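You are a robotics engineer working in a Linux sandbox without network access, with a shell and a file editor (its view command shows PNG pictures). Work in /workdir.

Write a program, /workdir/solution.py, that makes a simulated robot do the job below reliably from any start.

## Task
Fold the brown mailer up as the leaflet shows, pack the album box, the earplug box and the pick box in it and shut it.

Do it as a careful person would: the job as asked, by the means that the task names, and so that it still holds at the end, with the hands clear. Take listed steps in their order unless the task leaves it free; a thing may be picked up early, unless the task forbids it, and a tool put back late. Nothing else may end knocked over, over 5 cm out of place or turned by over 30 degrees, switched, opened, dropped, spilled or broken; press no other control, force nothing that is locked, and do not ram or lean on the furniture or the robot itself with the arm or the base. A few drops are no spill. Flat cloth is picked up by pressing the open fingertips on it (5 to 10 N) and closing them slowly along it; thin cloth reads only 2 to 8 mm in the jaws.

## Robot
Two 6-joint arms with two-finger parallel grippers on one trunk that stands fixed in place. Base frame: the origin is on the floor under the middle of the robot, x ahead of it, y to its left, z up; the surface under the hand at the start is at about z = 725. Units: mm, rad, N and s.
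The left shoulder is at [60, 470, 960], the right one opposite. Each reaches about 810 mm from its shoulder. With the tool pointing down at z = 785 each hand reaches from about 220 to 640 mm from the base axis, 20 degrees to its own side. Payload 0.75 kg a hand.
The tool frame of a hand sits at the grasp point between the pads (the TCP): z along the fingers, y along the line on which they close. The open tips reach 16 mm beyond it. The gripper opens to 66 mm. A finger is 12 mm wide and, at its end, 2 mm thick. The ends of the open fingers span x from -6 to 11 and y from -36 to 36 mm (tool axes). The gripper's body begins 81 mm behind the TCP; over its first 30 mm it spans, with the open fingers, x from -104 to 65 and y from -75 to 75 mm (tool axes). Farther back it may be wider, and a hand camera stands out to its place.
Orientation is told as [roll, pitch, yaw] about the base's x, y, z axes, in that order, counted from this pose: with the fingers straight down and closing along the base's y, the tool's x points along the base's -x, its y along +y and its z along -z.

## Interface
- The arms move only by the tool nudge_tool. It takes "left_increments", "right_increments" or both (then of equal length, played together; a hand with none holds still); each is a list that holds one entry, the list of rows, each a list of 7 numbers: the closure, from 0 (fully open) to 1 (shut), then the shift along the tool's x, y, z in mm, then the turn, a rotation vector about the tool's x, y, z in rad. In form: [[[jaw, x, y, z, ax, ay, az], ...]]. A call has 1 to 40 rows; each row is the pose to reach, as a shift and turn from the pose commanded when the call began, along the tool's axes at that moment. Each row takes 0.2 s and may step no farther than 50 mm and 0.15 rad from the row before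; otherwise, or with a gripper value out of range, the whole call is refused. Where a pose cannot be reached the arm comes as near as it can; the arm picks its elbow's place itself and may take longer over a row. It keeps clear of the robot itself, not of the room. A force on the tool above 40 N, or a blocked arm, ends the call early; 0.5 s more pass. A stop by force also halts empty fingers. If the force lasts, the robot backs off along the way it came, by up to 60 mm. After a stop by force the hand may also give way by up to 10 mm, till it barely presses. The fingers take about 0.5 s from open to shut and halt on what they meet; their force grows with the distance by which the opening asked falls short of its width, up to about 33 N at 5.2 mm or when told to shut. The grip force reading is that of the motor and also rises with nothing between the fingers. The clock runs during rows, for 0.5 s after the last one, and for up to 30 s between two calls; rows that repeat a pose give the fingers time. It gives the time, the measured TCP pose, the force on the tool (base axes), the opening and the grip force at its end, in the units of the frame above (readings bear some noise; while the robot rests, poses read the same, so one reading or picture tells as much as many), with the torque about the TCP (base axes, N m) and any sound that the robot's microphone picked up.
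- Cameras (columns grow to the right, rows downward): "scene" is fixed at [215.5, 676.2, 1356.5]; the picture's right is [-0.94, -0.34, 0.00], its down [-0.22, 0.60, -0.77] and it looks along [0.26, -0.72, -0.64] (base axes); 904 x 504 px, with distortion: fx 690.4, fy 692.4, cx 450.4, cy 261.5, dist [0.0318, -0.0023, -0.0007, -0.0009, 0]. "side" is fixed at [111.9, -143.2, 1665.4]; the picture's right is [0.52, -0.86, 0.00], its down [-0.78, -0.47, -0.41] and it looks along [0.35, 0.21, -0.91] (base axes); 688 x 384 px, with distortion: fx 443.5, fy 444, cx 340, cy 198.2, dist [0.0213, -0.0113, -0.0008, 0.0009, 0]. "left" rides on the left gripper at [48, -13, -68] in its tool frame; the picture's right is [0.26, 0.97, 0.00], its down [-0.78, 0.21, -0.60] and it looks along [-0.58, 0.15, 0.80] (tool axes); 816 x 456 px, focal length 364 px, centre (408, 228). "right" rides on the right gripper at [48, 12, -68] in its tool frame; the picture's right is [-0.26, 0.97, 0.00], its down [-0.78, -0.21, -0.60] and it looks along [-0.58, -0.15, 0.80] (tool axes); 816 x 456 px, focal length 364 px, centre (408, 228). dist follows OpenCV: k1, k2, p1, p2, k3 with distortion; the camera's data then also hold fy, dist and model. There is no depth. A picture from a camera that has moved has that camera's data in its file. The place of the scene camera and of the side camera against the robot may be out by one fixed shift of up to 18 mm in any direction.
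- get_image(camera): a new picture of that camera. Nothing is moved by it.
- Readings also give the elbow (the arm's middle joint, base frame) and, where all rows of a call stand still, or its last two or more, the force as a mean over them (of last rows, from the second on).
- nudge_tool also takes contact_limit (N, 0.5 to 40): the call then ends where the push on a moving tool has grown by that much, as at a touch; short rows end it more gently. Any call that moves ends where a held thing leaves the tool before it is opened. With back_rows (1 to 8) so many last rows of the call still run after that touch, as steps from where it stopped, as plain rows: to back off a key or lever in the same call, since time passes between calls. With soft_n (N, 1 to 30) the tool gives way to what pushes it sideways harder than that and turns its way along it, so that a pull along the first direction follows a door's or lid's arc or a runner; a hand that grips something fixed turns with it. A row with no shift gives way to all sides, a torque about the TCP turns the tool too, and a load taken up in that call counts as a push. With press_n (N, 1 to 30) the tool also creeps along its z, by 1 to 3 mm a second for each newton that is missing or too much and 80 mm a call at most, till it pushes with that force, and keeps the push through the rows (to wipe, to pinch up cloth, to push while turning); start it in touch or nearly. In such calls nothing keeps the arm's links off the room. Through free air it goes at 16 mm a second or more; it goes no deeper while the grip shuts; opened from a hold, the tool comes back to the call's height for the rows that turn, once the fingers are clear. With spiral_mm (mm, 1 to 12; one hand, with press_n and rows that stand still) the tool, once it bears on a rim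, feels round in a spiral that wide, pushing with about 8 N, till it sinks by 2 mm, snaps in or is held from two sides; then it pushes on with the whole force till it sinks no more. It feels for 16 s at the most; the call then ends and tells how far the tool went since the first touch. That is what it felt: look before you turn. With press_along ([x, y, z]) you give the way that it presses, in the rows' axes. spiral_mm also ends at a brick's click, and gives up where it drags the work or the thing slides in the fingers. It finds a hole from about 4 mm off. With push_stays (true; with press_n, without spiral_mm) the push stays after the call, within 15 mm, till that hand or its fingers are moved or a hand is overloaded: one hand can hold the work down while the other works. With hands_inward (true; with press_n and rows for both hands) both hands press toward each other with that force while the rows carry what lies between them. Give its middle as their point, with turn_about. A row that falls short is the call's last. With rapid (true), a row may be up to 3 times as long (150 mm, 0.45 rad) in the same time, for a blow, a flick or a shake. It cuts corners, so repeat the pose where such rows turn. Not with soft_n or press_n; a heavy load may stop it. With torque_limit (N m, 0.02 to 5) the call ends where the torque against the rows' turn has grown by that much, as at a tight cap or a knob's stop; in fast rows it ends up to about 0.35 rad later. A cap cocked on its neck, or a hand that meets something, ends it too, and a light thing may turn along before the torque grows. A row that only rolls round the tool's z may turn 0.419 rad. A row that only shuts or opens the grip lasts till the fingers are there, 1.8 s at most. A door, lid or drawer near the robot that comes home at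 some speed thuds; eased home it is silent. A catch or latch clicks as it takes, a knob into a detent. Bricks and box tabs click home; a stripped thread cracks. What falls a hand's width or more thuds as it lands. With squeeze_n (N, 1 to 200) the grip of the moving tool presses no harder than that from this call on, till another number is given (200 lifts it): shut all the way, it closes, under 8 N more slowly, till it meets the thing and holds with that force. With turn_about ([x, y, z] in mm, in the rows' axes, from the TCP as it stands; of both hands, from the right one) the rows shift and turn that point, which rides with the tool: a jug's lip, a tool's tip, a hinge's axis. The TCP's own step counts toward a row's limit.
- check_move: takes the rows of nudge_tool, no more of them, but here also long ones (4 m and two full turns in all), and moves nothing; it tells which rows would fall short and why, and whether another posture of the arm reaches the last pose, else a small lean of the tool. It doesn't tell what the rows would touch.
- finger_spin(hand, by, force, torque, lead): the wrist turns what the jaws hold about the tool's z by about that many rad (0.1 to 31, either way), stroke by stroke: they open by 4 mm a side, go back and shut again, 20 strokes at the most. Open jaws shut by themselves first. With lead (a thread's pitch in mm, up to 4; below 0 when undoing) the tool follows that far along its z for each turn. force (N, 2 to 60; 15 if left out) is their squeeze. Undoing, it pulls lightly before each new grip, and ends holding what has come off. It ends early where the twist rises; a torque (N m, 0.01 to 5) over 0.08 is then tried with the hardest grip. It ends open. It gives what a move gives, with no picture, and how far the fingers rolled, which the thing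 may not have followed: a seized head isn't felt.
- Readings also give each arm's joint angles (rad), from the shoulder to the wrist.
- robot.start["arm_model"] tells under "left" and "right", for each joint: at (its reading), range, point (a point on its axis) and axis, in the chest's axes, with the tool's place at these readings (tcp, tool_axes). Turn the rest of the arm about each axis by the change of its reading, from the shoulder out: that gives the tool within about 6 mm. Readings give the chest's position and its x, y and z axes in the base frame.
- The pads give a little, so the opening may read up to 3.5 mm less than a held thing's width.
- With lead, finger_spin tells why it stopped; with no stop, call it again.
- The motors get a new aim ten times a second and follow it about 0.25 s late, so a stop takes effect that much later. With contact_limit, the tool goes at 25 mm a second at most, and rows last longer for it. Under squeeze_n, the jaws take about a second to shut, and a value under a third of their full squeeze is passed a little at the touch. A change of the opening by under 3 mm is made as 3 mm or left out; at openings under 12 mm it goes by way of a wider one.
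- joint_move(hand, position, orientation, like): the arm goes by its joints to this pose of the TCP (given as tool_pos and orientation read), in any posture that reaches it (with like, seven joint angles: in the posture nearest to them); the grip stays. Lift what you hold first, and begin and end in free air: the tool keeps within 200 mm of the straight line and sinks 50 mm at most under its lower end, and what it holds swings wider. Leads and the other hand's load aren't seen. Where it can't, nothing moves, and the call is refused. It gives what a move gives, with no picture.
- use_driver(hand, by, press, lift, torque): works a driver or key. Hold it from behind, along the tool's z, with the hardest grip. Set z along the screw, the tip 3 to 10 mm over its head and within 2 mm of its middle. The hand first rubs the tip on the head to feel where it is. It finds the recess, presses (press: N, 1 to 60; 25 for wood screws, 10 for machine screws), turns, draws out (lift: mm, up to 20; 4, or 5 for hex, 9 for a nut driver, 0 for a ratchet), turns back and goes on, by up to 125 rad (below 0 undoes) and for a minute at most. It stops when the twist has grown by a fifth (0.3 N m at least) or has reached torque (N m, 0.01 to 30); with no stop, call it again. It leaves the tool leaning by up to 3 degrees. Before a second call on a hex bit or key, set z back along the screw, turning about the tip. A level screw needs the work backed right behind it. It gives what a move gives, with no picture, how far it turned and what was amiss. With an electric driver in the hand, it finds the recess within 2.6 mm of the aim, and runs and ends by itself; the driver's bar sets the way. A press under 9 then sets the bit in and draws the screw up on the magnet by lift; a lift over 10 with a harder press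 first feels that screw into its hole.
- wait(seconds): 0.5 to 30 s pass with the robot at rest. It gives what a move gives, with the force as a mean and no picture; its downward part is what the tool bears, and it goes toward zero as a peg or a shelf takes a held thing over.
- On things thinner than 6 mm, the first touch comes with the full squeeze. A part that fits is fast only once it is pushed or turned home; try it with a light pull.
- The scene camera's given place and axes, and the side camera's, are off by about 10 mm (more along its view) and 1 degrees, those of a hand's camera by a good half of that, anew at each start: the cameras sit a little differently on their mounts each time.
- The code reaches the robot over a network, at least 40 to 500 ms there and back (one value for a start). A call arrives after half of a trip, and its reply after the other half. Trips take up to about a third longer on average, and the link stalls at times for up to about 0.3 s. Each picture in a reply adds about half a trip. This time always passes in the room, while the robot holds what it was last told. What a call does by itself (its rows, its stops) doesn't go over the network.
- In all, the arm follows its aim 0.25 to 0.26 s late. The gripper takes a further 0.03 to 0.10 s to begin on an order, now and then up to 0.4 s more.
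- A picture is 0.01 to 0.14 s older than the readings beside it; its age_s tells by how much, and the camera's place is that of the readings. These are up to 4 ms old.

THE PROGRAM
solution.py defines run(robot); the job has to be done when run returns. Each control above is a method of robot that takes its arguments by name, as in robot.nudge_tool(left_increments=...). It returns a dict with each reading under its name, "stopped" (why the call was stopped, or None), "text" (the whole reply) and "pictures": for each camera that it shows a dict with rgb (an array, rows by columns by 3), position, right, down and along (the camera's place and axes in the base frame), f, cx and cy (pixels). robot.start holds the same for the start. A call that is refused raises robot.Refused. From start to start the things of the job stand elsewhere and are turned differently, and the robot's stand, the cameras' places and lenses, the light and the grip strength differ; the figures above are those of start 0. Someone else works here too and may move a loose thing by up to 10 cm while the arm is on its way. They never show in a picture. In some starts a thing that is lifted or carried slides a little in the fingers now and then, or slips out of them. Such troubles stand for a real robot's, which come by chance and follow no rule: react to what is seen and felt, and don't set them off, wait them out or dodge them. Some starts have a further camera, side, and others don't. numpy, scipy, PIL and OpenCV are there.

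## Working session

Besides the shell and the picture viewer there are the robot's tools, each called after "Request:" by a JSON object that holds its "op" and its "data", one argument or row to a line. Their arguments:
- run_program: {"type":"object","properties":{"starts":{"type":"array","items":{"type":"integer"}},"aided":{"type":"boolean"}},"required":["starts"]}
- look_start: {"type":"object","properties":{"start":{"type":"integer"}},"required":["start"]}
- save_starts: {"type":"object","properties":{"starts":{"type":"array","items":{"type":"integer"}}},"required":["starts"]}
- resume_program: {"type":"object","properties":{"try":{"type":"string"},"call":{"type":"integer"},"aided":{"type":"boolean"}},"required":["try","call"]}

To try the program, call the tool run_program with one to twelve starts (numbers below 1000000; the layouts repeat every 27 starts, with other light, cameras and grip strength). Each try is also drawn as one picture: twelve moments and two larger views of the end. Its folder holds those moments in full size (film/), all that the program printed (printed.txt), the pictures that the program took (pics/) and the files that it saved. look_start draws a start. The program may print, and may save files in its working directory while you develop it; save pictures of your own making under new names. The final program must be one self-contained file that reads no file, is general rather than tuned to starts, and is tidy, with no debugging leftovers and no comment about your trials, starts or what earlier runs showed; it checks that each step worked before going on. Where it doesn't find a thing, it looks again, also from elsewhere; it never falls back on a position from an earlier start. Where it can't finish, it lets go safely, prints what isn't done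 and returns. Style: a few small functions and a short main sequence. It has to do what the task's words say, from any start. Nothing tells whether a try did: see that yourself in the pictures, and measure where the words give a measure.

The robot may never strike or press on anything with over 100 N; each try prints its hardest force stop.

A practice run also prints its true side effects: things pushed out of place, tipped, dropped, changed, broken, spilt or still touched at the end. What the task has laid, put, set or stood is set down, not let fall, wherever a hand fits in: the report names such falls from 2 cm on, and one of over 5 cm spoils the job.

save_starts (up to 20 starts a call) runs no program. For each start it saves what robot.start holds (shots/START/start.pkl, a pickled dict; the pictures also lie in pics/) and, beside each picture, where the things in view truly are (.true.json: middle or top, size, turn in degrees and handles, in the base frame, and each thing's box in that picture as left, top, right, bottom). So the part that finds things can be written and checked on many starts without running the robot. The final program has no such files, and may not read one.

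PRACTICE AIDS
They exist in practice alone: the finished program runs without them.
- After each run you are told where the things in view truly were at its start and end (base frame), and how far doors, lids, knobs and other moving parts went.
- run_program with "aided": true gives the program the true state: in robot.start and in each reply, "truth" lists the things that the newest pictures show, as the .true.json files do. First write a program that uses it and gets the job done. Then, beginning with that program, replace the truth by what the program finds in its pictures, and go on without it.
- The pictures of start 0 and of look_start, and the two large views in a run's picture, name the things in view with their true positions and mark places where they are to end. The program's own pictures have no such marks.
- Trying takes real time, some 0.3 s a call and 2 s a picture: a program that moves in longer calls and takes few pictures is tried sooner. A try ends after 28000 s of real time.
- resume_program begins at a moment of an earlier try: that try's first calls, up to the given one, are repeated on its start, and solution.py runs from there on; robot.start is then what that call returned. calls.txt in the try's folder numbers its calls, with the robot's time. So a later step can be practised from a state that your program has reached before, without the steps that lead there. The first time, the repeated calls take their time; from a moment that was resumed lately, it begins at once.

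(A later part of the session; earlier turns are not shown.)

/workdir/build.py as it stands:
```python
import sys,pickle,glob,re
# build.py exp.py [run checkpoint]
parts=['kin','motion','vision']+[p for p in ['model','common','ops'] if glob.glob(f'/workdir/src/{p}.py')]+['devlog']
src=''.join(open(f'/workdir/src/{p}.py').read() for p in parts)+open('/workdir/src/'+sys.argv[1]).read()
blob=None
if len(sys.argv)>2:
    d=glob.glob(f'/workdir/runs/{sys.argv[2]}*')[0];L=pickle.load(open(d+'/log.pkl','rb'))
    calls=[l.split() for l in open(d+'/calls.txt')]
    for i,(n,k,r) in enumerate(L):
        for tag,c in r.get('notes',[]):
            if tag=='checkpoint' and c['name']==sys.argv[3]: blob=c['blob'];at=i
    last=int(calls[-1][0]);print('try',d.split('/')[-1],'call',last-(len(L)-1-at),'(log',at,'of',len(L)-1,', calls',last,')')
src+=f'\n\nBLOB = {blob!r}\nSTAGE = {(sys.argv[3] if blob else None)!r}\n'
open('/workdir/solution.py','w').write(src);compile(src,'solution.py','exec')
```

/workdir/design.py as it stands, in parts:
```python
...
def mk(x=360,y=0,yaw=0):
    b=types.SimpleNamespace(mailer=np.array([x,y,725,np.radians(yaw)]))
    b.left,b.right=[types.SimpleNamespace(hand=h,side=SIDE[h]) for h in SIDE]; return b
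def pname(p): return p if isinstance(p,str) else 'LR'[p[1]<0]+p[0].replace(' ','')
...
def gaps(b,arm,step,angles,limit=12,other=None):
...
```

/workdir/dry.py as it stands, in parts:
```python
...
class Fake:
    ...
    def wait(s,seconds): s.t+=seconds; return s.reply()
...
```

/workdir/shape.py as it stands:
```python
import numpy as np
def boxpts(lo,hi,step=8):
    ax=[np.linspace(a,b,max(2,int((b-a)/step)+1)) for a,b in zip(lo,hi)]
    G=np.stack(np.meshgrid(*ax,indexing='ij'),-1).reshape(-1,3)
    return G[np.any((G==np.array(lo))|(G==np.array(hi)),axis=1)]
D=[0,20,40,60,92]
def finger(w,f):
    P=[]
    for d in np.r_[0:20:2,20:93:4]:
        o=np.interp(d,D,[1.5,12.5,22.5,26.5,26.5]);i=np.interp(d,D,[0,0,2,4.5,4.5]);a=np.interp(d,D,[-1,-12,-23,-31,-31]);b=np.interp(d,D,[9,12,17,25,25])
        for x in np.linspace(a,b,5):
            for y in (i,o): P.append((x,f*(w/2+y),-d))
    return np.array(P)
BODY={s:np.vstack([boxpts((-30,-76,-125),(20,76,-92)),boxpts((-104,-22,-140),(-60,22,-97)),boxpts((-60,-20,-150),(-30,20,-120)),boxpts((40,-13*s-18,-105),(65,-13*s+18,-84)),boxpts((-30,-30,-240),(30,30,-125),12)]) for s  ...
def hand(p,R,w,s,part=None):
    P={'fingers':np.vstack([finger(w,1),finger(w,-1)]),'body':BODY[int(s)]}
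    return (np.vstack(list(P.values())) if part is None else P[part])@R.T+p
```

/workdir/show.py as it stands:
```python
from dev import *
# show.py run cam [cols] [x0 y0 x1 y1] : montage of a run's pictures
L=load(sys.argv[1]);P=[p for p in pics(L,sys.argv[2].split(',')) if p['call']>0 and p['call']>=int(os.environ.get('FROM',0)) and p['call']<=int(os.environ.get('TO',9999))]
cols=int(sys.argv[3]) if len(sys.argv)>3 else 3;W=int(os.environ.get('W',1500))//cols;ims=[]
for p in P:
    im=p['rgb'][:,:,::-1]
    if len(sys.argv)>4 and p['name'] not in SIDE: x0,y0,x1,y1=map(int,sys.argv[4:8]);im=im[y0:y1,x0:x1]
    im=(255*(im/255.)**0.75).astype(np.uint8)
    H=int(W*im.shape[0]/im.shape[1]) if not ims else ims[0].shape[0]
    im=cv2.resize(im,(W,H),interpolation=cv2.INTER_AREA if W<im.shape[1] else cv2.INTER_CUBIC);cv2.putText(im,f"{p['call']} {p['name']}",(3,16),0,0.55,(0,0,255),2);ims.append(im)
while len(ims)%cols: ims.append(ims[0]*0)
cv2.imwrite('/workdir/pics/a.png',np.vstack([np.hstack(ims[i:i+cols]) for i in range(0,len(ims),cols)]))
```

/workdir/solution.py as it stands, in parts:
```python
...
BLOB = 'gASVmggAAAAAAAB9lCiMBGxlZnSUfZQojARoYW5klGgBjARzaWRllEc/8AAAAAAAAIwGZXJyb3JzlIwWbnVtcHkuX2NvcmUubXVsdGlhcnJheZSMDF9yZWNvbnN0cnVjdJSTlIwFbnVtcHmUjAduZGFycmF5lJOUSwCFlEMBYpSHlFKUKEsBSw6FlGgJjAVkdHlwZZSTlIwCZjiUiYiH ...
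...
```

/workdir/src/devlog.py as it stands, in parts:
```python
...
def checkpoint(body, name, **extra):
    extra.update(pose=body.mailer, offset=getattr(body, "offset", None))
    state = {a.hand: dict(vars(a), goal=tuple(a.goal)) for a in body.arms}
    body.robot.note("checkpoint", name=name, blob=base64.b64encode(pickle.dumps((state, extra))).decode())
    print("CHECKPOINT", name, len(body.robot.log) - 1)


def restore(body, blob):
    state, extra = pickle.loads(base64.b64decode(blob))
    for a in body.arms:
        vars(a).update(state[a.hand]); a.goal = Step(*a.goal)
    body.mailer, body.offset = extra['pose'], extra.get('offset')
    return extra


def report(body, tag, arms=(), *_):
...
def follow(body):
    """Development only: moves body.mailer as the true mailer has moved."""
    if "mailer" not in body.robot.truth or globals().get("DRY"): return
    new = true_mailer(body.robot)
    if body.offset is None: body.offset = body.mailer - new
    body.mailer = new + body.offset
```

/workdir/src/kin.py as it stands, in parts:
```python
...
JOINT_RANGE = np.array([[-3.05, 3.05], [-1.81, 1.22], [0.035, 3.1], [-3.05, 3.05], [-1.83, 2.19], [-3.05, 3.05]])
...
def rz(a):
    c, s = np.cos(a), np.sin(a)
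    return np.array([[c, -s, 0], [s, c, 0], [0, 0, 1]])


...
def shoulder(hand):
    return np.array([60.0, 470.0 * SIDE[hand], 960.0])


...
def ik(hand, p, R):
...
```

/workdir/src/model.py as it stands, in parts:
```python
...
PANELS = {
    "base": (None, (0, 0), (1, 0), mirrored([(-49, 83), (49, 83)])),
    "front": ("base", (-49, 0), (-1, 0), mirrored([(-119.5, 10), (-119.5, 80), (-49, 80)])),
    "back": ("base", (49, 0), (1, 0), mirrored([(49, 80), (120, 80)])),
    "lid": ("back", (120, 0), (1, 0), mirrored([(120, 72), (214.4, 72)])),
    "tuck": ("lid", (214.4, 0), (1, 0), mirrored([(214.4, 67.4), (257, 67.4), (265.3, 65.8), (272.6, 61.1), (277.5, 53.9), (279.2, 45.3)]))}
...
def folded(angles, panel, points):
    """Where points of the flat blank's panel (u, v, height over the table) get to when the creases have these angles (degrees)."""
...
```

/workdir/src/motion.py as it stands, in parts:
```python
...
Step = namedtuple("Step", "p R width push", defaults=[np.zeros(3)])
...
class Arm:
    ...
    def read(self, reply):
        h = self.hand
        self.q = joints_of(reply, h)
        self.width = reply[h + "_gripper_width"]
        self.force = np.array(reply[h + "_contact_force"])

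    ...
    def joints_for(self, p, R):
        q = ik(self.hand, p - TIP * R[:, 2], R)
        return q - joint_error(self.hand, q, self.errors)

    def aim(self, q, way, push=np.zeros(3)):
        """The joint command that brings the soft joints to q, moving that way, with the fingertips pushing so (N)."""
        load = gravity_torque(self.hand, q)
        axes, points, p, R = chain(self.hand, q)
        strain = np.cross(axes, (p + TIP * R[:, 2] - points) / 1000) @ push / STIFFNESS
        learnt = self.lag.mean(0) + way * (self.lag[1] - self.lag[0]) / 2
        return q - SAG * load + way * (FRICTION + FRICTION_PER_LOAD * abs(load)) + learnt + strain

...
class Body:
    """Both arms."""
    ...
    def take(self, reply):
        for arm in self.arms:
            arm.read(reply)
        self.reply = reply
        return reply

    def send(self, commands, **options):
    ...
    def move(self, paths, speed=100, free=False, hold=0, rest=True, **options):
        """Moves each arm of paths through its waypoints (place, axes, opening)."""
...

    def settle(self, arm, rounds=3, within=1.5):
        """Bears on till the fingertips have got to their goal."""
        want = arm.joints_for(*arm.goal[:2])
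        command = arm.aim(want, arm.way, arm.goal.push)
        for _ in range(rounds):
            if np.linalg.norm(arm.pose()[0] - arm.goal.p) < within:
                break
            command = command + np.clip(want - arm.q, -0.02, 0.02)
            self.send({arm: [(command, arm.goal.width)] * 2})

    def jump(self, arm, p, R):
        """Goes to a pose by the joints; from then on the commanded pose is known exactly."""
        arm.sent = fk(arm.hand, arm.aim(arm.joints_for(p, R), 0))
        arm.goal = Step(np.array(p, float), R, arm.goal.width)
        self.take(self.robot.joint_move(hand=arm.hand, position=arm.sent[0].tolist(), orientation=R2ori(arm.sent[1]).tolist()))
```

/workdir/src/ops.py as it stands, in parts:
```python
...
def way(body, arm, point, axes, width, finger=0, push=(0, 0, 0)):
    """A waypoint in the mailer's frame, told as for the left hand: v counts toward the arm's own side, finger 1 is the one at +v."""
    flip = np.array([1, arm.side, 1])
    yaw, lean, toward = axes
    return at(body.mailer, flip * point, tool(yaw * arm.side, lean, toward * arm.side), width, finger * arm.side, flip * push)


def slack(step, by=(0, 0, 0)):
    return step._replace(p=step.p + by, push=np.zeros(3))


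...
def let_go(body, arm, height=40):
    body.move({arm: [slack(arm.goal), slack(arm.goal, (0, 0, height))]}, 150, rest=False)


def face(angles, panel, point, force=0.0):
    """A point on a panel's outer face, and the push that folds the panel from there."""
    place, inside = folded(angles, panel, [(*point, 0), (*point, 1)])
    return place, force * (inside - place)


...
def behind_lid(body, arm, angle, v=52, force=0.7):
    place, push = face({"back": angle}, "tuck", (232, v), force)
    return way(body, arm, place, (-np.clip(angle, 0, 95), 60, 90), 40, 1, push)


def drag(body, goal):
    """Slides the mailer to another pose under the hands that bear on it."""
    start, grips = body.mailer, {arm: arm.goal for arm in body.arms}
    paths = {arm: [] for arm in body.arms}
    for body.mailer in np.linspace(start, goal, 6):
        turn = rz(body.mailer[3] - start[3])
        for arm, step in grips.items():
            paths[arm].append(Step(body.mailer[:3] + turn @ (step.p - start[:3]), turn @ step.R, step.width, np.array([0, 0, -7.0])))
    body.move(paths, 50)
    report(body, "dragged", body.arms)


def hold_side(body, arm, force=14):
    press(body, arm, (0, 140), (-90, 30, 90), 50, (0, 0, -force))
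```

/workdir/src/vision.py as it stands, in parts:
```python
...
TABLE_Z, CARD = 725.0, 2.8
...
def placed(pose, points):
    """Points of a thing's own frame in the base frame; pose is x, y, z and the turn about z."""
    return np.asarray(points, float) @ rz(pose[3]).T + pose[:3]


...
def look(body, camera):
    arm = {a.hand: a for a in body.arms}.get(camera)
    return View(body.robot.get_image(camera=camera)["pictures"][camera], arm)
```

Request:
{"op": "resume_program", "data": {
  "try": "019_start21",
  "call": 119,
  "aided": true
}}

```text
start 21: the program ran to its end; ended at 362 s after 10 calls; force stops 0; side effects: mailer is still touched; picture: runs/020_start21/film.png
truly, at the start (base frame, mm): brown mailer middle [347.0, 9.0, 726.0], turned -91.0 degrees; album box middle [275.0, 307.0, 733.0], turned 87.0 degrees; brown mailer inside top [351.0, 9.0, 728.0], turned -91.0 degrees; earplug box middle [574.0, -264.0, 733.0], turned 62.0 degrees; pick box middle [545.0, 206.0, 733.0], turned 86.0 degrees; brown mailer right outer wall middle [345.0, -110.0, 726.0], turned to -0.0 degrees (shut 90.0, open 0.0); brown mailer right wall top middle [344.0, -149.0, 726.0], turned to -0.0 degrees (shut 90.0, open 0.0); brown mailer right front ear middle [262.0, -90.0, 726.0], turned to -0.0 degrees (shut 90.0, open 0.0); brown mailer right back ear middle [428.0, -94.0, 726.0], turned to 0.0 degrees (shut 90.0, open 0.0); brown mailer right inner wall middle [343.0, -187.0, 726.0], turned to -0.0 degrees (shut 90.0, open 0.0); brown mailer front wall middle [263.0, 11.0, 726.0], turned to 0.0 degrees (shut 90.0, open 0.0); brown mailer back wall middle [432.0, 7.0, 726.0], turned to -0.0 degrees (shut 90.0, open 0.0); brown mailer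 right lid wing middle [511.0, -93.0, 726.0], turned to 0.0 degrees (shut 90.0, open 0.0); brown mailer left inner wall middle [352.0, 205.0, 726.0], turned to -0.0 degrees (shut 90.0, open 0.0); brown mailer lid middle [515.0, 5.0, 726.0], turned to -0.0 degrees (shut 90.0, open 0.0); brown mailer left wall top middle [351.0, 167.0, 726.0], turned to -0.0 degrees (shut 90.0, open 0.0)
truly, at the end (base frame, mm): brown mailer middle [377.0, 3.0, 726.0], turned -99.0 degrees; album box middle [275.0, 307.0, 733.0], turned 87.0 degrees; brown mailer inside top [381.0, 2.0, 728.0], turned -99.0 degrees; earplug box middle [574.0, -264.0, 733.0], turned 62.0 degrees; pick box middle [545.0, 206.0, 733.0], turned 86.0 degrees; brown mailer left front ear middle [341.0, 112.0, 760.0], turned to -3.7 degrees (shut 90.0, open 0.0); brown mailer front wall middle [326.0, 11.0, 762.0], turned to 85.1 degrees (shut 90.0, open 0.0); brown mailer back wall middle [458.0, -10.0, 740.0], turned to 22.2 degrees (shut 90.0, open 0.0); brown mailer right back ear middle [440.0, -110.0, 739.0], turned to 0.1 degrees (shut 90.0, open 0.0); brown mailer right outer wall middle [358.0, -115.0, 727.0], turned to 0.2 degrees (shut 90.0, open 0.0); brown mailer right front ear middle [306.0, -88.0, 760.0], turned to -10.4 degrees (shut 90.0, open 0.0); brown mailer left outer wall middle [396.0, 120.0, 727.0], turned to 0.0 degrees (shut 90.0, open 0.0); brown mailer right wall top middle [352.0, -153.0, 727.0], turned to 0.3 degrees (shut 90.0, open 0.0); brown mailer lid middle [534.0, -23.0, 771.0], turned to -0.7 degrees (shut 90.0, open 0.0); brown mailer left wall top middle [403.0, 159.0, 727.0], turned to 3.7 degrees (shut 90.0, open 0.0); brown mailer left back ear middle [469.0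, 89.0, 747.0], turned to 23.4 degrees (shut 90.0, open 0.0)
truly, parts that move: brown mailer right outer wall turns from 90 (shut) to 0 (open) degrees: -0 at the start, -0 to 0.7 on the way, 0.2 at the end; brown mailer right wall top turns from 90 (shut) to 0 (open) degrees: -0 at the start, -0.2 to 0.3 on the way, 0.3 at the end; brown mailer right front ear turns from 90 (shut) to 0 (open) degrees: -0 at the start, -28.4 to 0.1 on the way, -10.4 at the end; brown mailer right back ear turns from 90 (shut) to 0 (open) degrees: 0 at the start, 0 to 0.2 on the way, 0.1 at the end; brown mailer right inner wall turns from 90 (shut) to 0 (open) degrees: -0 at the start, -0 to -0 on the way, -0 at the end; brown mailer front wall turns from 90 (shut) to 0 (open) degrees: 0 at the start, 0 to 147.6 on the way, 85.1 at the end; brown mailer back wall turns from 90 (shut) to 0 (open) degrees: -0 at the start, -0 to 22.6 on the way, 22.2 at the end; brown mailer right lid wing turns from 90 (shut) to 0 (open) degrees: 0 at the start, 0 to 0.1 on the way, 0.1 at the end
1 start: l(-104,49,36) e(1,1,-1) | M377,3,-9 back=22 front=73 Lbe=23 Lfe=7
2 top 135: l(-16,43,39) e(-2,-2,1) | M377,3,-9 back=22 front=138 Lbe=23 Lfe=-6 Ltop=4 Rfe=-6
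3 free: | M377,3,-9 back=22 front=81 Lbe=23 Lfe=5 Ltop=4
4 top 135: l(-15,44,40) e(-0,-1,2) | M377,3,-9 back=22 front=138 Lbe=23 Lfe=-7 Ltop=4 Rfe=-7
5 dwell: | M377,3,-9 back=22 front=139 Lbe=23 Lfe=-9 Ltop=4 Rfe=-8
6 free: | M377,3,-9 back=22 front=83 Lbe=23 Ltop=4
7 top 150: l(-12,43,30) e(-6,-2,3) | M377,3,-9 back=22 front=148 Lbe=23 Lfe=-30 Ltop=4 Rfe=-28
8 free: | M377,3,-9 back=22 front=85 Lbe=23 Lfe=-4 Ltop=4 Rfe=-10
9 later: | M377,3,-9 back=22 front=85 Lbe=23 Lfe=-4 Ltop=4 Rfe=-10
CHECKPOINT over 10
```

```bash
cd /workdir; python3 - <<'EOF'
s=open('src/motion.py').read()
a=s.index("    def settle(");b=s.index("    def jump(")
s=s[:a]+'''    def settle(self, arms, rounds=3, within=1.5, gain=1.0):
        """Bears on till the fingertips have got to their goals, as seen from above."""
        extra = {arm: np.zeros(6) for arm in arms}
        for _ in range(rounds):
            misses = {arm: (arm.goal.p - arm.pose()[0]) * [1, 1, not arm.goal.push[2]] for arm in arms}
            if max(map(np.linalg.norm, misses.values())) < within:
                break
            commands = {}
            for arm, miss in misses.items():
                want = arm.joints_for(*arm.goal[:2])
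                extra[arm] += gain * np.clip(want - arm.joints_for(arm.goal.p - miss, arm.goal.R), -0.02, 0.02)
                commands[arm] = [(arm.aim(want, arm.way, arm.goal.push) + extra[arm], arm.goal.width)] * 2
            self.send(commands)

'''+s[b:]
open('src/motion.py','w').write(s)
s=open('src/ops.py').read()
a=s.index("def drag");b=s.index("def hold_side")
s=s[:a]+'''def drag(body, goal):
    """Slides the mailer to another pose under the hands that bear on it."""
    start, paths = body.mailer, {}
    for arm in body.arms:
        own = rz(start[3]).T @ (arm.goal.p - start[:3])
        poses = np.linspace(start, goal, 6)
        along = np.gradient([placed(pose, own) for pose in poses], axis=0)
        paths[arm] = [Step(placed(pose, own), rz(pose[3] - start[3]) @ arm.goal.R, arm.goal.width, 3.5 * d / max(np.linalg.norm(d), 1) - (0, 0, 6))
                      for pose, d in zip(poses, along)]
    body.move(paths, 60, rest=False)
    body.mailer = goal
    report(body, "dragged", body.arms)
    body.settle(body.arms, within=3)
    report(body, "settled", body.arms)
    body.move({arm: [arm.goal._replace(push=np.array([0, 0, -8.0]))] for arm in body.arms})


'''+s[b:]
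open('src/ops.py','w').write(s)
EOF
cat > src/exp8.py <<'EOF'


def main(robot):
    body = Body(robot); L, R = body.arms
    restore(body, BLOB); follow(body)
    body.move({L: [slack(L.goal, (0, 20, 60)), slack(L.goal, (30, 120, 70))]}, 200)
    hold_side(body, L, 8)
    let_go(body, R, 100)
    hold_side(body, R, 8)
    drag(body, np.array([362, 0, TABLE_Z, 0])); follow(body); report(body, "after")
    body.move({L: [L.goal._replace(push=np.array([0, 0, -16.0]))], R: [slack(R.goal), slack(R.goal, (0, 0, 40))]})
    s = behind_lid(body, R, 19, 52, 0)
    body.move({R: [slack(s, (-60, -120, 50)), slack(s, (0, -50, 0))]}, 200, free=True)
    body.move({R: [s]}, 80); report(body, "straddle", [R])
    checkpoint(body, "straddle")
    for a, b in ((20, 60), (60, 100), (100, 130), (130, 150)):
        body.move({R: [behind_lid(body, R, x) for x in np.linspace(a, b, 5)[1:]]}, 110, rest=False); report(body, f"lid {b}", [R])
    look(body, "scene")
    body.move({R: [behind_lid(body, R, x, force=0) for x in np.linspace(150, 80, 6)[1:]]}, 150, rest=False); report(body, "back", [R])
    body.move({R: [slack(R.goal, (0, -60, 0))]}, 150); report(body, "free")
    look(body, "scene")
    checkpoint(body, "walls")
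EOF
python3 build.py exp8.py 020 over; V=1 python3 dry.py
cat > d1.py <<'EOF'
from design import *
b=mk(362);L,R=b.left,b.right
H=way(b,L,(0,140,3),(-90,30,90),50)
for a in (20,45,90,120,135,150): A={'back':a,'front':84};print('lid',a,gaps(b,R,behind_lid(b,R,a),A,other=H),'| H',gaps(b,L,H,A))
EOF
python3 d1.py
```

```text
try 020_start21 call 129 (log 10 of 10 , calls 129 )
7 dragged; 7 settled; 8 after; 11 straddle; 12 lid 60; 13 lid 100; 14 lid 130; 15 lid 150; 16 back; 17 free; 
time 52 calls 17
!! right j1 11:4 12:5
!! right platform 15:11
lid 20 f:lid=11 f:tuck=-3 j1=4 | H f:Louter=-1 f:Ltop=6 f:Linner=11
lid 45 f:lid=12 f:tuck=-5 | H f:Louter=-1 f:Ltop=6 f:Linner=11
lid 90 f:lid=12 f:tuck=0 | H f:Lbackear=11 f:Louter=-1 f:Ltop=6 f:Linner=11
lid 120 f:lid=12 f:tuck=0 | H f:Lbackear=10 f:Louter=-1 f:Ltop=6 f:Linner=11 b:Lwing=0
lid 135 f:lid=12 f:tuck=-1 | H f:Lbackear=10 f:Lwing=9 f:Louter=-1 f:Ltop=6 f:Linner=11
lid 150 f:lid=11 f:tuck=-13 f:platform=9 b:platform=11 | H f:Lbackear=10 f:Lwing=3 f:Louter=-1 f:Ltop=6 f:Linner=11
```

```bash
cd /workdir; sed -i 's/(0, 140), (-90, 30, 90)/(0, 144), (-90, 38, 90)/' src/ops.py; sed -i 's/(130, 150)/(130, 145)/; s/linspace(150, 80/linspace(145, 80/' src/exp8.py; python3 build.py exp8.py 020 over; python3 dry.py
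```

```text
try 020_start21 call 129 (log 10 of 10 , calls 129 )

time 52 calls 17
!! right j1 11:4 12:5
```

Request:
{"op": "resume_program", "data": {
  "try": "020_start21",
  "call": 129,
  "aided": true
}}

```text
start 21: the program ran to its end; ended at 417 s after 22 calls; force stops 0; side effects: mailer left side is still touched; picture: runs/021_start21/film.png
truly, at the start (base frame, mm): brown mailer middle [347.0, 9.0, 726.0], turned -91.0 degrees; album box middle [275.0, 307.0, 733.0], turned 87.0 degrees; brown mailer inside top [351.0, 9.0, 728.0], turned -91.0 degrees; earplug box middle [574.0, -264.0, 733.0], turned 62.0 degrees; pick box middle [545.0, 206.0, 733.0], turned 86.0 degrees; brown mailer right outer wall middle [345.0, -110.0, 726.0], turned to -0.0 degrees (shut 90.0, open 0.0); brown mailer right wall top middle [344.0, -149.0, 726.0], turned to -0.0 degrees (shut 90.0, open 0.0); brown mailer right front ear middle [262.0, -90.0, 726.0], turned to -0.0 degrees (shut 90.0, open 0.0); brown mailer right back ear middle [428.0, -94.0, 726.0], turned to 0.0 degrees (shut 90.0, open 0.0); brown mailer right inner wall middle [343.0, -187.0, 726.0], turned to -0.0 degrees (shut 90.0, open 0.0); brown mailer front wall middle [263.0, 11.0, 726.0], turned to 0.0 degrees (shut 90.0, open 0.0); brown mailer back wall middle [432.0, 7.0, 726.0], turned to -0.0 degrees (shut 90.0, open 0.0); brown mailer right lid wing middle [511.0, -93.0, 726.0], turned to 0.0 degrees (shut 90.0, open 0.0); brown mailer left inner wall middle [352.0, 205.0, 726.0], turned to -0.0 degrees (shut 90.0, open 0.0); brown mailer lid middle [515.0, 5.0, 726.0], turned to -0.0 degrees (shut 90.0, open 0.0); brown mailer left wall top middle [351.0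, 167.0, 726.0], turned to -0.0 degrees (shut 90.0, open 0.0)
truly, at the end (base frame, mm): brown mailer middle [367.0, 2.0, 727.0], turned -92.0 degrees; album box middle [275.0, 307.0, 733.0], turned 87.0 degrees; brown mailer inside top [371.0, 2.0, 728.0], turned -92.0 degrees; earplug box middle [574.0, -264.0, 733.0], turned 62.0 degrees; pick box middle [545.0, 206.0, 733.0], turned 86.0 degrees; brown mailer left outer wall middle [371.0, 121.0, 726.0], turned to -0.1 degrees (shut 90.0, open 0.0); brown mailer left inner wall middle [373.0, 198.0, 729.0], turned to -0.3 degrees (shut 90.0, open 0.0); brown mailer left front ear middle [317.0, 105.0, 760.0], turned to -3.6 degrees (shut 90.0, open 0.0); brown mailer left back ear middle [428.0, 102.0, 760.0], turned to 11.6 degrees (shut 90.0, open 0.0); brown mailer right lid wing middle [452.0, -98.0, 837.0], turned to 0.1 degrees (shut 90.0, open 0.0); brown mailer tuck flap middle [474.0, -1.0, 915.0], turned to 0.7 degrees (shut 90.0, open 0.0); brown mailer left lid wing middle [458.0, 98.0, 837.0], turned to -0.4 degrees (shut 90.0, open 0.0); brown mailer lid middle [455.0, 0.0, 838.0], turned to 8.5 degrees (shut 90.0, open 0.0); brown mailer front wall middle [315.0, 4.0, 762.0], turned to 84.9 degrees (shut 90.0, open 0.0); brown mailer right back ear middle [427.0, -101.0, 758.0], turned to -1.4 degrees (shut 90.0, open 0.0); brown mailer back wall middle [430.0, 1.0, 759.0], turned to 67.3 degrees (shut 90.0, open 0.0)
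truly, parts that move: brown mailer right outer wall turns from 90 (shut) to 0 (open) degrees: -0 at the start, -0.1 to 0.4 on the way, -0 at the end; brown mailer right wall top turns from 90 (shut) to 0 (open) degrees: -0 at the start, -0 to 0.7 on the way, 0.7 at the end; brown mailer right front ear turns from 90 (shut) to 0 (open) degrees: -0 at the start, -28.4 to -0 on the way, -10.4 at the end; brown mailer right back ear turns from 90 (shut) to 0 (open) degrees: 0 at the start, -1.4 to 0.2 on the way, -1.4 at the end; brown mailer right inner wall turns from 90 (shut) to 0 (open) degrees: -0 at the start, -0.1 to -0 on the way, -0.1 at the end; brown mailer front wall turns from 90 (shut) to 0 (open) degrees: 0 at the start, 0 to 147.6 on the way, 84.9 at the end; brown mailer back wall turns from 90 (shut) to 0 (open) degrees: -0 at the start, -0 to 133.7 on the way, 67.3 at the end; brown mailer right lid wing turns from 90 (shut) to 0 (open) degrees: 0 at the start, 0 to 0.1 on the way, 0.1 at the end
7 dragged: l(-2,143,5) e(-2,-1,2) r(3,-145,5) e(3,-1,2) | M368,3,-1 front=85 Lbe=23 Lfe=-4 Ltop=4 Rfe=-10
10 settled: l(-5,144,5) e(-5,-0,2) r(4,-144,6) e(4,-0,3) | M368,3,-1 front=85 Lbe=23 Lfe=-4 Ltop=4 Rfe=-10
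11 after: | M368,3,-1 front=85 Lbe=23 Lfe=-4 Ltop=4 Rfe=-10
14 straddle: r(216,-44,77) e(-0,-1,1) | M369,3,-1 front=85 Lbe=23 Lfe=-4 Ltop=3
CHECKPOINT straddle 14
15 lid 60: r(123,-47,167) e(-1,-0,-1) | M369,3,-1 t1 front=85 Lbe=23 Lfe=-4 Ltop=3 lid=6
16 lid 100: r(-1,-55,179) e(1,-2,-1) | M368,3,-1 t1 back=96 front=85 Lbe=23 Lfe=-4 Ltop=3 lid=7
17 lid 130: r(-85,-54,142) e(2,-1,1) | M368,3,-2 t3 front=85 Lbe=24 Lfe=-4 Lout=-11 Ltop=9 lid=22 Rfe=-10
18 lid 145: r(-120,-53,106) e(0,0,-0) | M367,2,-2 front=85 Lbe=2 Lfe=-4 Lout=-2 Ltop=4 lid=20 Rfe=-10
20 back: r(62,-50,184) e(-1,-0,-1) | M367,2,-2 back=74 front=85 Lbe=12 Lfe=-4 lid=9
21 free: | M367,2,-2 back=67 front=85 Lbe=12 Lfe=-4 lid=8
CHECKPOINT walls 22
```

```bash
cd /workdir; cat >> src/ops.py <<'EOF'


def on_front(body, arm, z, width, push=0):
    return way(body, arm, (-49 - z * 0.05, 38 + 0.36 * (z - 46), z), (-90, 20, 90), width, 0, (0, 0, -push))


def grip_front(body, arm):
    """Takes the front wall between the fingers and bears down on it."""
    body.move({arm: [on_front(body, arm, z, 50) for z in (105, 46)]}, 200, free=True)
    body.move({arm: [on_front(body, arm, 46, 0)]}, 60, hold=2)
    body.move({arm: [on_front(body, arm, 46, 0, 10)]})


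def leave_front(body, arm):
    body.move({arm: [on_front(body, arm, 46, 0), on_front(body, arm, 46, 30), on_front(body, arm, 110, 30)]}, 150)


def on_ear(body, arm, wall, angle, force=0.0, upright=84):
    end = -1 if wall == "front" else 1
    ear = (wall + " ear", 1)
    place, push = face({wall: upright, ear: angle}, ear, (end * 77, 113), force)
    aside = np.interp(angle, (0, 60, 135), (6, 5, 0))
    return way(body, arm, place + (end * aside, 0, 0), (0, 54, 90), 0, 0, push)


def fold_ear(body, arm, wall, top=140, dwell=10):
    start = on_ear(body, arm, wall, -22)
    body.move({arm: [slack(start, (0, 40 * arm.side, 75)), slack(start, (0, 25 * arm.side, 10)), start]}, 200, free=True)
    for part in np.array_split(np.linspace(0, top, 12), 2):
        body.move({arm: [on_ear(body, arm, wall, a, 2) for a in part]}, 50, hold=dwell * (part[-1] == top), rest=False)
        report(body, f"{wall} ear {part[-1]:.0f}", [arm])
    body.move({arm: [on_ear(body, arm, wall, a) for a in (120, 95, 70)] + [slack(on_ear(body, arm, wall, 70), (0, 45 * arm.side, 15))]}, 120)
    report(body, "free")
EOF
cat > d1.py <<'EOF'
from design import *
b=mk(362);L,R=b.left,b.right
H=on_front(b,R,46,3);A={'back':80,'front':87}
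print('H',gaps(b,R,H,A))
for w in('front','back'):
  for a in (-22,0,45,90,120,140): A[(w+' ear',1)]=max(a,0);print(w,a,gaps(b,L,on_ear(b,L,w,a),A,other=H))
  A[(w+' ear',1)]=80
print('LH',gaps(b,L,on_front(b,L,46,50),A,other=H))
EOF
python3 d1.py
cat > src/exp9.py <<'EOF'


def main(robot):
    body = Body(robot); L, R = body.arms
    restore(body, BLOB); follow(body)
    s = behind_lid(body, R, 68, 52, 0)
    body.move({R: [slack(s, (0, -60, 0))]}, 150); body.move({R: [s]}, 100)
    body.move({R: [behind_lid(body, R, x) for x in np.linspace(68, 146, 8)[1:]]}, 130, rest=False); report(body, "top", [R])
    body.take(robot.wait(seconds=6)); report(body, "dwell")
    body.move({R: [behind_lid(body, R, x, force=0) for x in np.linspace(145, 80, 6)[1:]]}, 150, rest=False)
    body.move({R: [slack(R.goal, (0, -60, 0))]}, 150); report(body, "free")
    body.move({R: [slack(R.goal, (-130, -30, -30))]}, 200); follow(body)
    grip_front(body, R); report(body, "gripped", [R]); print(R.width)
    let_go(body, L); follow(body)
    checkpoint(body, "gripped")
    fold_ear(body, L, "front")
    fold_ear(body, L, "back")
    look(body, "scene")
    checkpoint(body, "ears")
EOF
python3 build.py exp9.py 021 walls; V=1 python3 dry.py
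```

```text
H f:front=-13
front -22 f:Lfrontear=0
front 0 f:Lfrontear=-11
front 45 f:Lfrontear=-1
front 90 f:Lfrontear=-1
front 120 f:Lfrontear=-3 b:Lwing=0
front 140 f:front=8 f:Lfrontear=-4 b:Lwing=-8
back -22 f:Lbackear=3 b:Lwing=8
back 0 f:Lbackear=-8 b:Lwing=11
back 45 f:Lbackear=-1 b:Lwing=6
back 90 f:Lbackear=-1 f:Lwing=7 b:Lwing=12
back 120 f:back=10 f:Lbackear=-1 f:Lwing=4 b:Lwing=8
back 140 f:back=4 f:lid=4 f:Lbackear=-1 f:Lwing=0 b:Lwing=1
LH hand=1
try 021_start21 call 151 (log 22 of 22 , calls 151 )
3 top; 4 dwell; 6 free; 10 gripped; 0.0
13 front ear 64; 14 front ear 140; 15 free; 17 back ear 64; 18 back ear 140; 19 free; 
time 62 calls 19
```

```bash
cd /workdir; python3 - <<'EOF'
s=open('src/ops.py').read()
s=s.replace("return way(body, arm, place + (end * aside, 0, 0), (0, 54, 90), 0, 0, push)","swing = end * np.interp(angle, (60, 140), (0, 12 if end < 0 else 6))\n    return way(body, arm, place + (end * aside, 0, 0), (-swing, 56, 90 - swing), 0, 0, push)")
open('src/ops.py','w').write(s)
EOF
python3 d1.py | grep -E " (120|140) "; python3 build.py exp9.py 021 walls; python3 dry.py
```

```text
front 120 f:front=12 f:Lfrontear=-4
front 140 f:front=3 f:Lfrontear=-4
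back 120 f:back=8 f:Lbackear=-2 f:Lwing=1 b:Lwing=4
back 140 f:back=1 f:lid=2 f:Lbackear=-2 f:Lwing=-4 b:Lwing=-4
try 021_start21 call 151 (log 22 of 22 , calls 151 )
0.0

time 63 calls 19
```

Request:
{"op": "resume_program", "data": {
  "try": "021_start21",
  "call": 151,
  "aided": true
}}

```text
start 21: the program ran to its end; ended at 480 s after 20 calls; force stops 0; side effects: mailer front is still touched; picture: runs/022_start21/film.png
truly, at the start (base frame, mm): brown mailer middle [347.0, 9.0, 726.0], turned -91.0 degrees; album box middle [275.0, 307.0, 733.0], turned 87.0 degrees; brown mailer inside top [351.0, 9.0, 728.0], turned -91.0 degrees; earplug box middle [574.0, -264.0, 733.0], turned 62.0 degrees; pick box middle [545.0, 206.0, 733.0], turned 86.0 degrees; brown mailer right outer wall middle [345.0, -110.0, 726.0], turned to -0.0 degrees (shut 90.0, open 0.0); brown mailer right wall top middle [344.0, -149.0, 726.0], turned to -0.0 degrees (shut 90.0, open 0.0); brown mailer right front ear middle [262.0, -90.0, 726.0], turned to -0.0 degrees (shut 90.0, open 0.0); brown mailer right back ear middle [428.0, -94.0, 726.0], turned to 0.0 degrees (shut 90.0, open 0.0); brown mailer right inner wall middle [343.0, -187.0, 726.0], turned to -0.0 degrees (shut 90.0, open 0.0); brown mailer front wall middle [263.0, 11.0, 726.0], turned to 0.0 degrees (shut 90.0, open 0.0); brown mailer back wall middle [432.0, 7.0, 726.0], turned to -0.0 degrees (shut 90.0, open 0.0); brown mailer right lid wing middle [511.0, -93.0, 726.0], turned to 0.0 degrees (shut 90.0, open 0.0); brown mailer left inner wall middle [352.0, 205.0, 726.0], turned to -0.0 degrees (shut 90.0, open 0.0); brown mailer lid middle [515.0, 5.0, 726.0], turned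 to -0.0 degrees (shut 90.0, open 0.0); brown mailer left wall top middle [351.0, 167.0, 726.0], turned to -0.0 degrees (shut 90.0, open 0.0)
truly, at the end (base frame, mm): brown mailer middle [370.0, -5.0, 727.0], turned -95.0 degrees; album box middle [275.0, 307.0, 733.0], turned 87.0 degrees; brown mailer inside top [374.0, -6.0, 728.0], turned -95.0 degrees; earplug box middle [574.0, -264.0, 733.0], turned 62.0 degrees; pick box middle [545.0, 206.0, 733.0], turned 86.0 degrees; brown mailer front wall middle [321.0, -1.0, 762.0], turned to 90.5 degrees (shut 90.0, open 0.0); brown mailer left wall top middle [383.0, 152.0, 727.0], turned to 3.9 degrees (shut 90.0, open 0.0); brown mailer right front ear middle [308.0, -101.0, 760.0], turned to -10.3 degrees (shut 90.0, open 0.0); brown mailer left back ear middle [418.0, 86.0, 763.0], turned to 46.6 degrees (shut 90.0, open 0.0); brown mailer left outer wall middle [380.0, 113.0, 727.0], turned to 0.0 degrees (shut 90.0, open 0.0); brown mailer left inner wall middle [387.0, 190.0, 729.0], turned to -0.3 degrees (shut 90.0, open 0.0); brown mailer left front ear middle [350.0, 78.0, 760.0], turned to 86.3 degrees (shut 90.0, open 0.0); brown mailer left lid wing middle [443.0, 87.0, 842.0], turned to 0.4 degrees (shut 90.0, open 0.0); brown mailer right outer wall middle [359.0, -124.0, 727.0], turned to 0.3 degrees (shut 90.0, open 0.0); brown mailer back wall middle [425.0, -10.0, 762.0], turned to 78.7 degrees (shut 90.0, open 0.0); brown mailer right back ear middle [417.0, -111.0, 760.0], turned to -1.3 degrees (shut 90.0, open 0.0)
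truly, parts that move: brown mailer right outer wall turns from 90 (shut) to 0 (open) degrees: -0 at the start, -0.1 to 0.3 on the way, 0.3 at the end; brown mailer right wall top turns from 90 (shut) to 0 (open) degrees: -0 at the start, -0 to 0.9 on the way, 0.9 at the end; brown mailer right front ear turns from 90 (shut) to 0 (open) degrees: -0 at the start, -10.4 to -0 on the way, -10.3 at the end; brown mailer right back ear turns from 90 (shut) to 0 (open) degrees: 0 at the start, -1.4 to 0.1 on the way, -1.3 at the end; brown mailer right inner wall turns from 90 (shut) to 0 (open) degrees: -0 at the start, -0.1 to -0 on the way, -0.1 at the end; brown mailer front wall turns from 90 (shut) to 0 (open) degrees: 0 at the start, 0 to 90.5 on the way, 90.5 at the end; brown mailer back wall turns from 90 (shut) to 0 (open) degrees: -0 at the start, -0 to 95.6 on the way, 78.7 at the end; brown mailer right lid wing turns from 90 (shut) to 0 (open) degrees: 0 at the start, 0 to 0.1 on the way, 0.1 at the end
3 top: r(-121,-54,104) e(1,-1,0) | M367,2,-2 front=85 Lfe=-4 Ltop=4 lid=19 Rfe=-10
4 dwell: | M367,2,-2 front=85 Lbe=-2 Lfe=-4 Ltop=4 lid=19 Rfe=-10
6 free: | M367,2,-2 front=85 Lbe=8 Lfe=-4 Ltop=4 lid=9
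10 gripped: r(-50,-38,46) e(1,0,-0) | M367,2,-2 back=78 front=89 Lbe=8 Lfe=-4 Ltop=4 lid=9 Rfe=-10
2.0
CHECKPOINT gripped 11
13 front ear 64: l(-30,96,32) e(-2,-0,0) | M367,0,-3 back=78 front=90 Lbe=8 Lfe=62 Ltop=4 Rfe=-10
14 front ear 140: l(-29,56,34) e(1,0,2) | M366,0,-2 back=78 front=90 Lbe=8 Lfe=153 Ltop=4 lid=8 Rfe=-10
15 free: | M366,1,-2 back=78 front=90 Lbe=8 Lfe=86 Ltop=4 Rfe=-10
17 back ear 64: l(25,94,34) e(-3,-2,2) | M366,1,-2 back=93 front=90 Lbe=69 Lfe=86 Ltop=4 lid=8 Rfe=-10
18 back ear 140: l(47,70,34) e(18,15,2) | M376,-11,-11 back=92 front=90 Lbe=85 Lfe=86 Lwing=8 Ltop=4 lid=9 Rfe=-10
19 free: | M370,-5,-5 back=79 front=90 Lbe=47 Lfe=86 Ltop=4 Rfe=-10
CHECKPOINT ears 20
```

```bash
cd /workdir; cat >> design.py <<'EOF'


def _grid(p):
    poly=PANELS[p][3].astype(np.float32); lo=poly.min(0)-40; hi=poly.max(0)+40
    m=np.full((int(hi[1]-lo[1]),int(hi[0]-lo[0])),255,np.uint8); cv2.fillPoly(m,[np.round(poly-lo).astype(np.int32)],0)
    return lo,cv2.distanceTransform(m,cv2.DIST_L2,5)
GRID={p:_grid(p) for p in PANELS}
_hand={}
def dense(w,s):
    k=(round(w),s)
    if k not in _hand:
        F=np.vstack([shape.finger(w,1),shape.finger(w,-1)])
        B=np.vstack([shape.boxpts((-30,-76,-125),(20,76,-92),6),shape.boxpts((-104,-22,-140),(-60,22,-97),6),shape.boxpts((-60,-20,-150),(-30,20,-120),6),shape.boxpts((40,-13*s-18,-105),(65,-13*s+18,-84),6),shape.boxpts((-30,-30,-260),(30,30,-125),8)])
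        _hand[k]=np.vstack([F,B])
    return _hand[k]
def frames(angles):
    return {p:folded(angles,p,[(0,0,1.4),(1,0,1.4),(0,1,1.4),(0,0,2.4)]) for p in PANELS}
def clear(b,arm,step,F,skip=(),skipd=25,other=None,cap=30):
    """least clearance and what it is to; points less than skipd from the tips may touch the panels in skip"""
    H=dense(step.width,arm.side); X=H@step.R.T+step.p; Y=(X-b.mailer[:3])@rz(b.mailer[3]); far=-H[:,2]>skipd; out={}
    for p,O in F.items():
        Z=((Y[far] if p in skip else Y)-O[0])@(O[1:]-O[0]).T; lo,G=GRID[p]; I=(Z[:,:2]-lo).round().astype(int)
        ok=(abs(Z[:,2])<cap)&(I>=0).all(1)&(I[:,0]<G.shape[1])&(I[:,1]<G.shape[0])
        if ok.any():
            pd=G[I[ok,1],I[ok,0]]; z=Z[ok,2]; d=np.hypot(pd,z).min()-1.4
            if d<2.5:
                near=abs(z)<4
                if (near&(pd==0)).any():
                    m=np.zeros(G.shape,np.uint8); inner=cv2.distanceTransform((G==0).astype(np.uint8),cv2.DIST_L2,3); d=min(d,-inner[I[ok,1],I[ok,0]][near].max()*0.3)
            out[pname(p)]=d
    out['platform']=np.linalg.norm(np.c_[np.maximum(X[:,0]-180,0),np.maximum(X[:,2]-833,0)],axis=1).min()-5
    out['table']=X[far,2].min()-725
    q=ik(arm.hand,step.p-16*step.R[:,2],step.R); out['reach']=(605-np.linalg.norm(step.p-216*step.R[:,2]-shoulder(arm.hand)))-8
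    m=np.degrees(np.minimum(q-JOINT_RANGE[:,0],JOINT_RANGE[:,1]-q)); out[f'j{m.argmin()}']=m.min()*3; out['straight']=np.degrees(q[4])*1.5-8
    if other is not None: out['hand']=other.query(X[::3],distance_upper_bound=60)[0].min()-10
    k=min(out,key=out.get); return out[k],k
def tree(step,side):
    from scipy.spatial import cKDTree
    return cKDTree(dense(step.width,side)@step.R.T+step.p)
def search(fn,yaws,leans,towards,n=6):
    r=sorted(((fn((y,l,t)),(y,l,t)) for y in yaws for l in leans for t in towards),key=lambda x:-x[0][0])
    return '; '.join(f'{a}:{c:.0f}{k}' for (c,k),a in r[:n])
EOF
cat > d1.py <<'EOF'
from design import *
b=mk(362);L,R=b.left,b.right
H=tree(on_front(b,R,46,3),-1);ear=('back ear',1)
for angs in ((0,45),(90,120),(135,150)):
  S=[(A,frames(A)) for a in angs for bk in (80,95) for A in [{'back':bk,'front':89,('front ear',1):85,ear:a}]]
  def fn(ax): return min(clear(b,L,way(b,L,face(A,ear,(82,113))[0],ax,0),F,skip=[ear],skipd=200,other=H) for A,F in S)
  print(angs,search(fn,range(-120,61,20),(45,55,65),(80,90,100,110),8))
EOF
time python3 d1.py; python3 show.py 022 scene 1 220 30 680 400
```

```text
(0, 45) (60, 55, 110):16Lwing; (-40, 65, 90):16Linner; (-60, 65, 80):15Lwing; (-40, 65, 100):15Linner; (-40, 65, 80):15Lwing; (-60, 65, 90):15Linner; (-40, 65, 110):15Linner; (-60, 55, 110):15Lwing
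(90, 120) (0, 55, 110):2Lwing; (-80, 65, 100):-1Lfrontear; (-60, 65, 100):-2Lwing; (-40, 65, 100):-2Lwing; (-60, 65, 110):-2Lfrontear; (0, 45, 110):-2Lwing; (-100, 65, 90):-2Lwing; (-20, 65, 110):-2Lfrontear
(135, 150) (-20, 65, 110):-3Lwing; (-20, 55, 110):-3Lwing; (-100, 65, 90):-4back; (-80, 65, 100):-4back; (-60, 55, 110):-4back; (-60, 65, 110):-4Lwing; (-40, 55, 110):-4Lwing; (-40, 65, 110):-4Lwing
real	0m4.294s
user	0m4.212s
sys	0m0.113s
```

View /workdir/runs/022_start21/film.png

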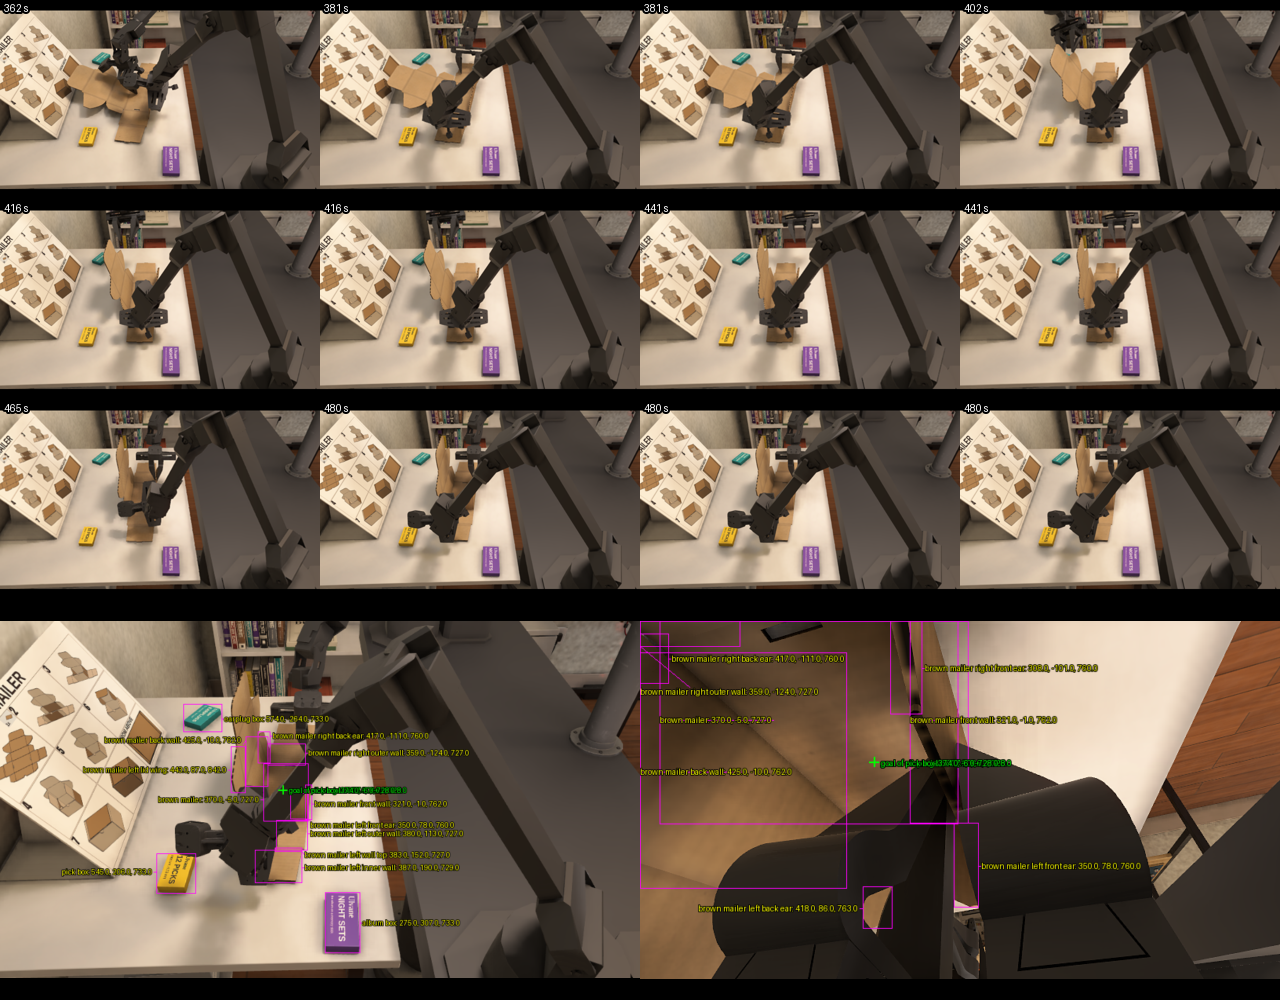

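```bash
cd /workdir; cat > d1.py <<'EOF'
from design import *
b=mk(362);L,R=b.left,b.right
H=tree(on_front(b,R,46,3),-1);ear=('back ear',1)
for angs in ((-20,0,45),(70,90,110),(130,150)):
  S=[(A,frames(A)) for a in angs for d in (-5,7) for A in [{'back':80+13*np.cos(np.radians(a))+d,'front':89,ear:a}]]
  def fn(ax): return min(clear(b,L,way(b,L,face(A,ear,(80,114))[0],ax,0),F,skip=[ear],skipd=200,other=H) for A,F in S)
  print(angs,search(fn,range(-80,81,20),(45,55,62),(90,100,110,120,130),10))
ear=('front ear',1)
for angs in ((-20,0,45),(70,90,110),(130,150)):
  S=[(A,frames(A)) for a in angs for d in (76,88) for A in [{'back':d,'front':89,ear:a,('back ear',1):85}]]
  def fn(ax): return min(clear(b,L,way(b,L,face(A,ear,(-80,114))[0],ax,0),F,skip=[ear],skipd=200,other=H) for A,F in S)
  print(angs,search(fn,range(-80,81,20),(45,55,62),(80,90,100,110),10))
EOF
time python3 d1.py
```

```text
(-20, 0, 45) (-40, 62, 100):17Lwing; (-60, 62, 90):17Lwing; (-20, 62, 120):15Lwing; (-40, 62, 110):15Lwing; (-40, 62, 90):14Lwing; (-60, 62, 100):14Linner; (-80, 62, 90):13Linner; (-60, 62, 110):13Linner; (-80, 62, 100):13Linner; (-80, 55, 100):12Lwing
(70, 90, 110) (-60, 62, 110):14Linner; (-60, 55, 110):12Lwing; (-80, 55, 120):12j5; (20, 55, 120):11Lfrontear; (40, 55, 120):9Lfrontear; (-80, 62, 100):9Lwing; (20, 55, 110):9Lwing; (20, 45, 120):9Lwing; (-80, 62, 120):8Linner; (60, 55, 120):8Lfrontear
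(130, 150) (40, 55, 120):11Lfrontear; (40, 45, 120):8Lwing; (-60, 62, 110):7Lfrontear; (40, 62, 120):5Linner; (20, 62, 110):5Lfrontear; (40, 62, 110):3Linner; (40, 55, 110):3Lwing; (-60, 55, 120):2Lfrontear; (20, 55, 110):1Lwing; (20, 55, 120):1Lfrontear
(-20, 0, 45) (20, 45, 100):28Louter; (0, 45, 110):28platform; (20, 45, 110):27front; (40, 45, 110):27Louter; (60, 45, 100):26Louter; (0, 45, 100):26Lwing; (-60, 45, 100):26Louter; (-40, 45, 110):25Lwing; (-80, 55, 90):25Louter; (-80, 55, 80):25Lwing
(70, 90, 110) (-80, 62, 100):10front; (20, 55, 110):9Lbackear; (60, 55, 110):9front; (40, 55, 110):9Lbackear; (60, 45, 110):8front; (-60, 62, 110):8front; (-40, 62, 110):8front; (20, 45, 110):8Lbackear; (-60, 55, 110):7front; (-60, 62, 100):7Lbackear
(130, 150) (0, 62, 90):3front; (20, 55, 90):2front; (-80, 62, 80):-0Lbackear; (20, 45, 90):-0front; (-80, 55, 80):-2Lwing; (0, 55, 80):-2Lwing; (20, 55, 100):-2front; (40, 62, 90):-3Linner; (-80, 62, 90):-3front; (20, 45, 100):-3front
real	0m10.036s
user	0m10.162s
sys	0m0.060s
```

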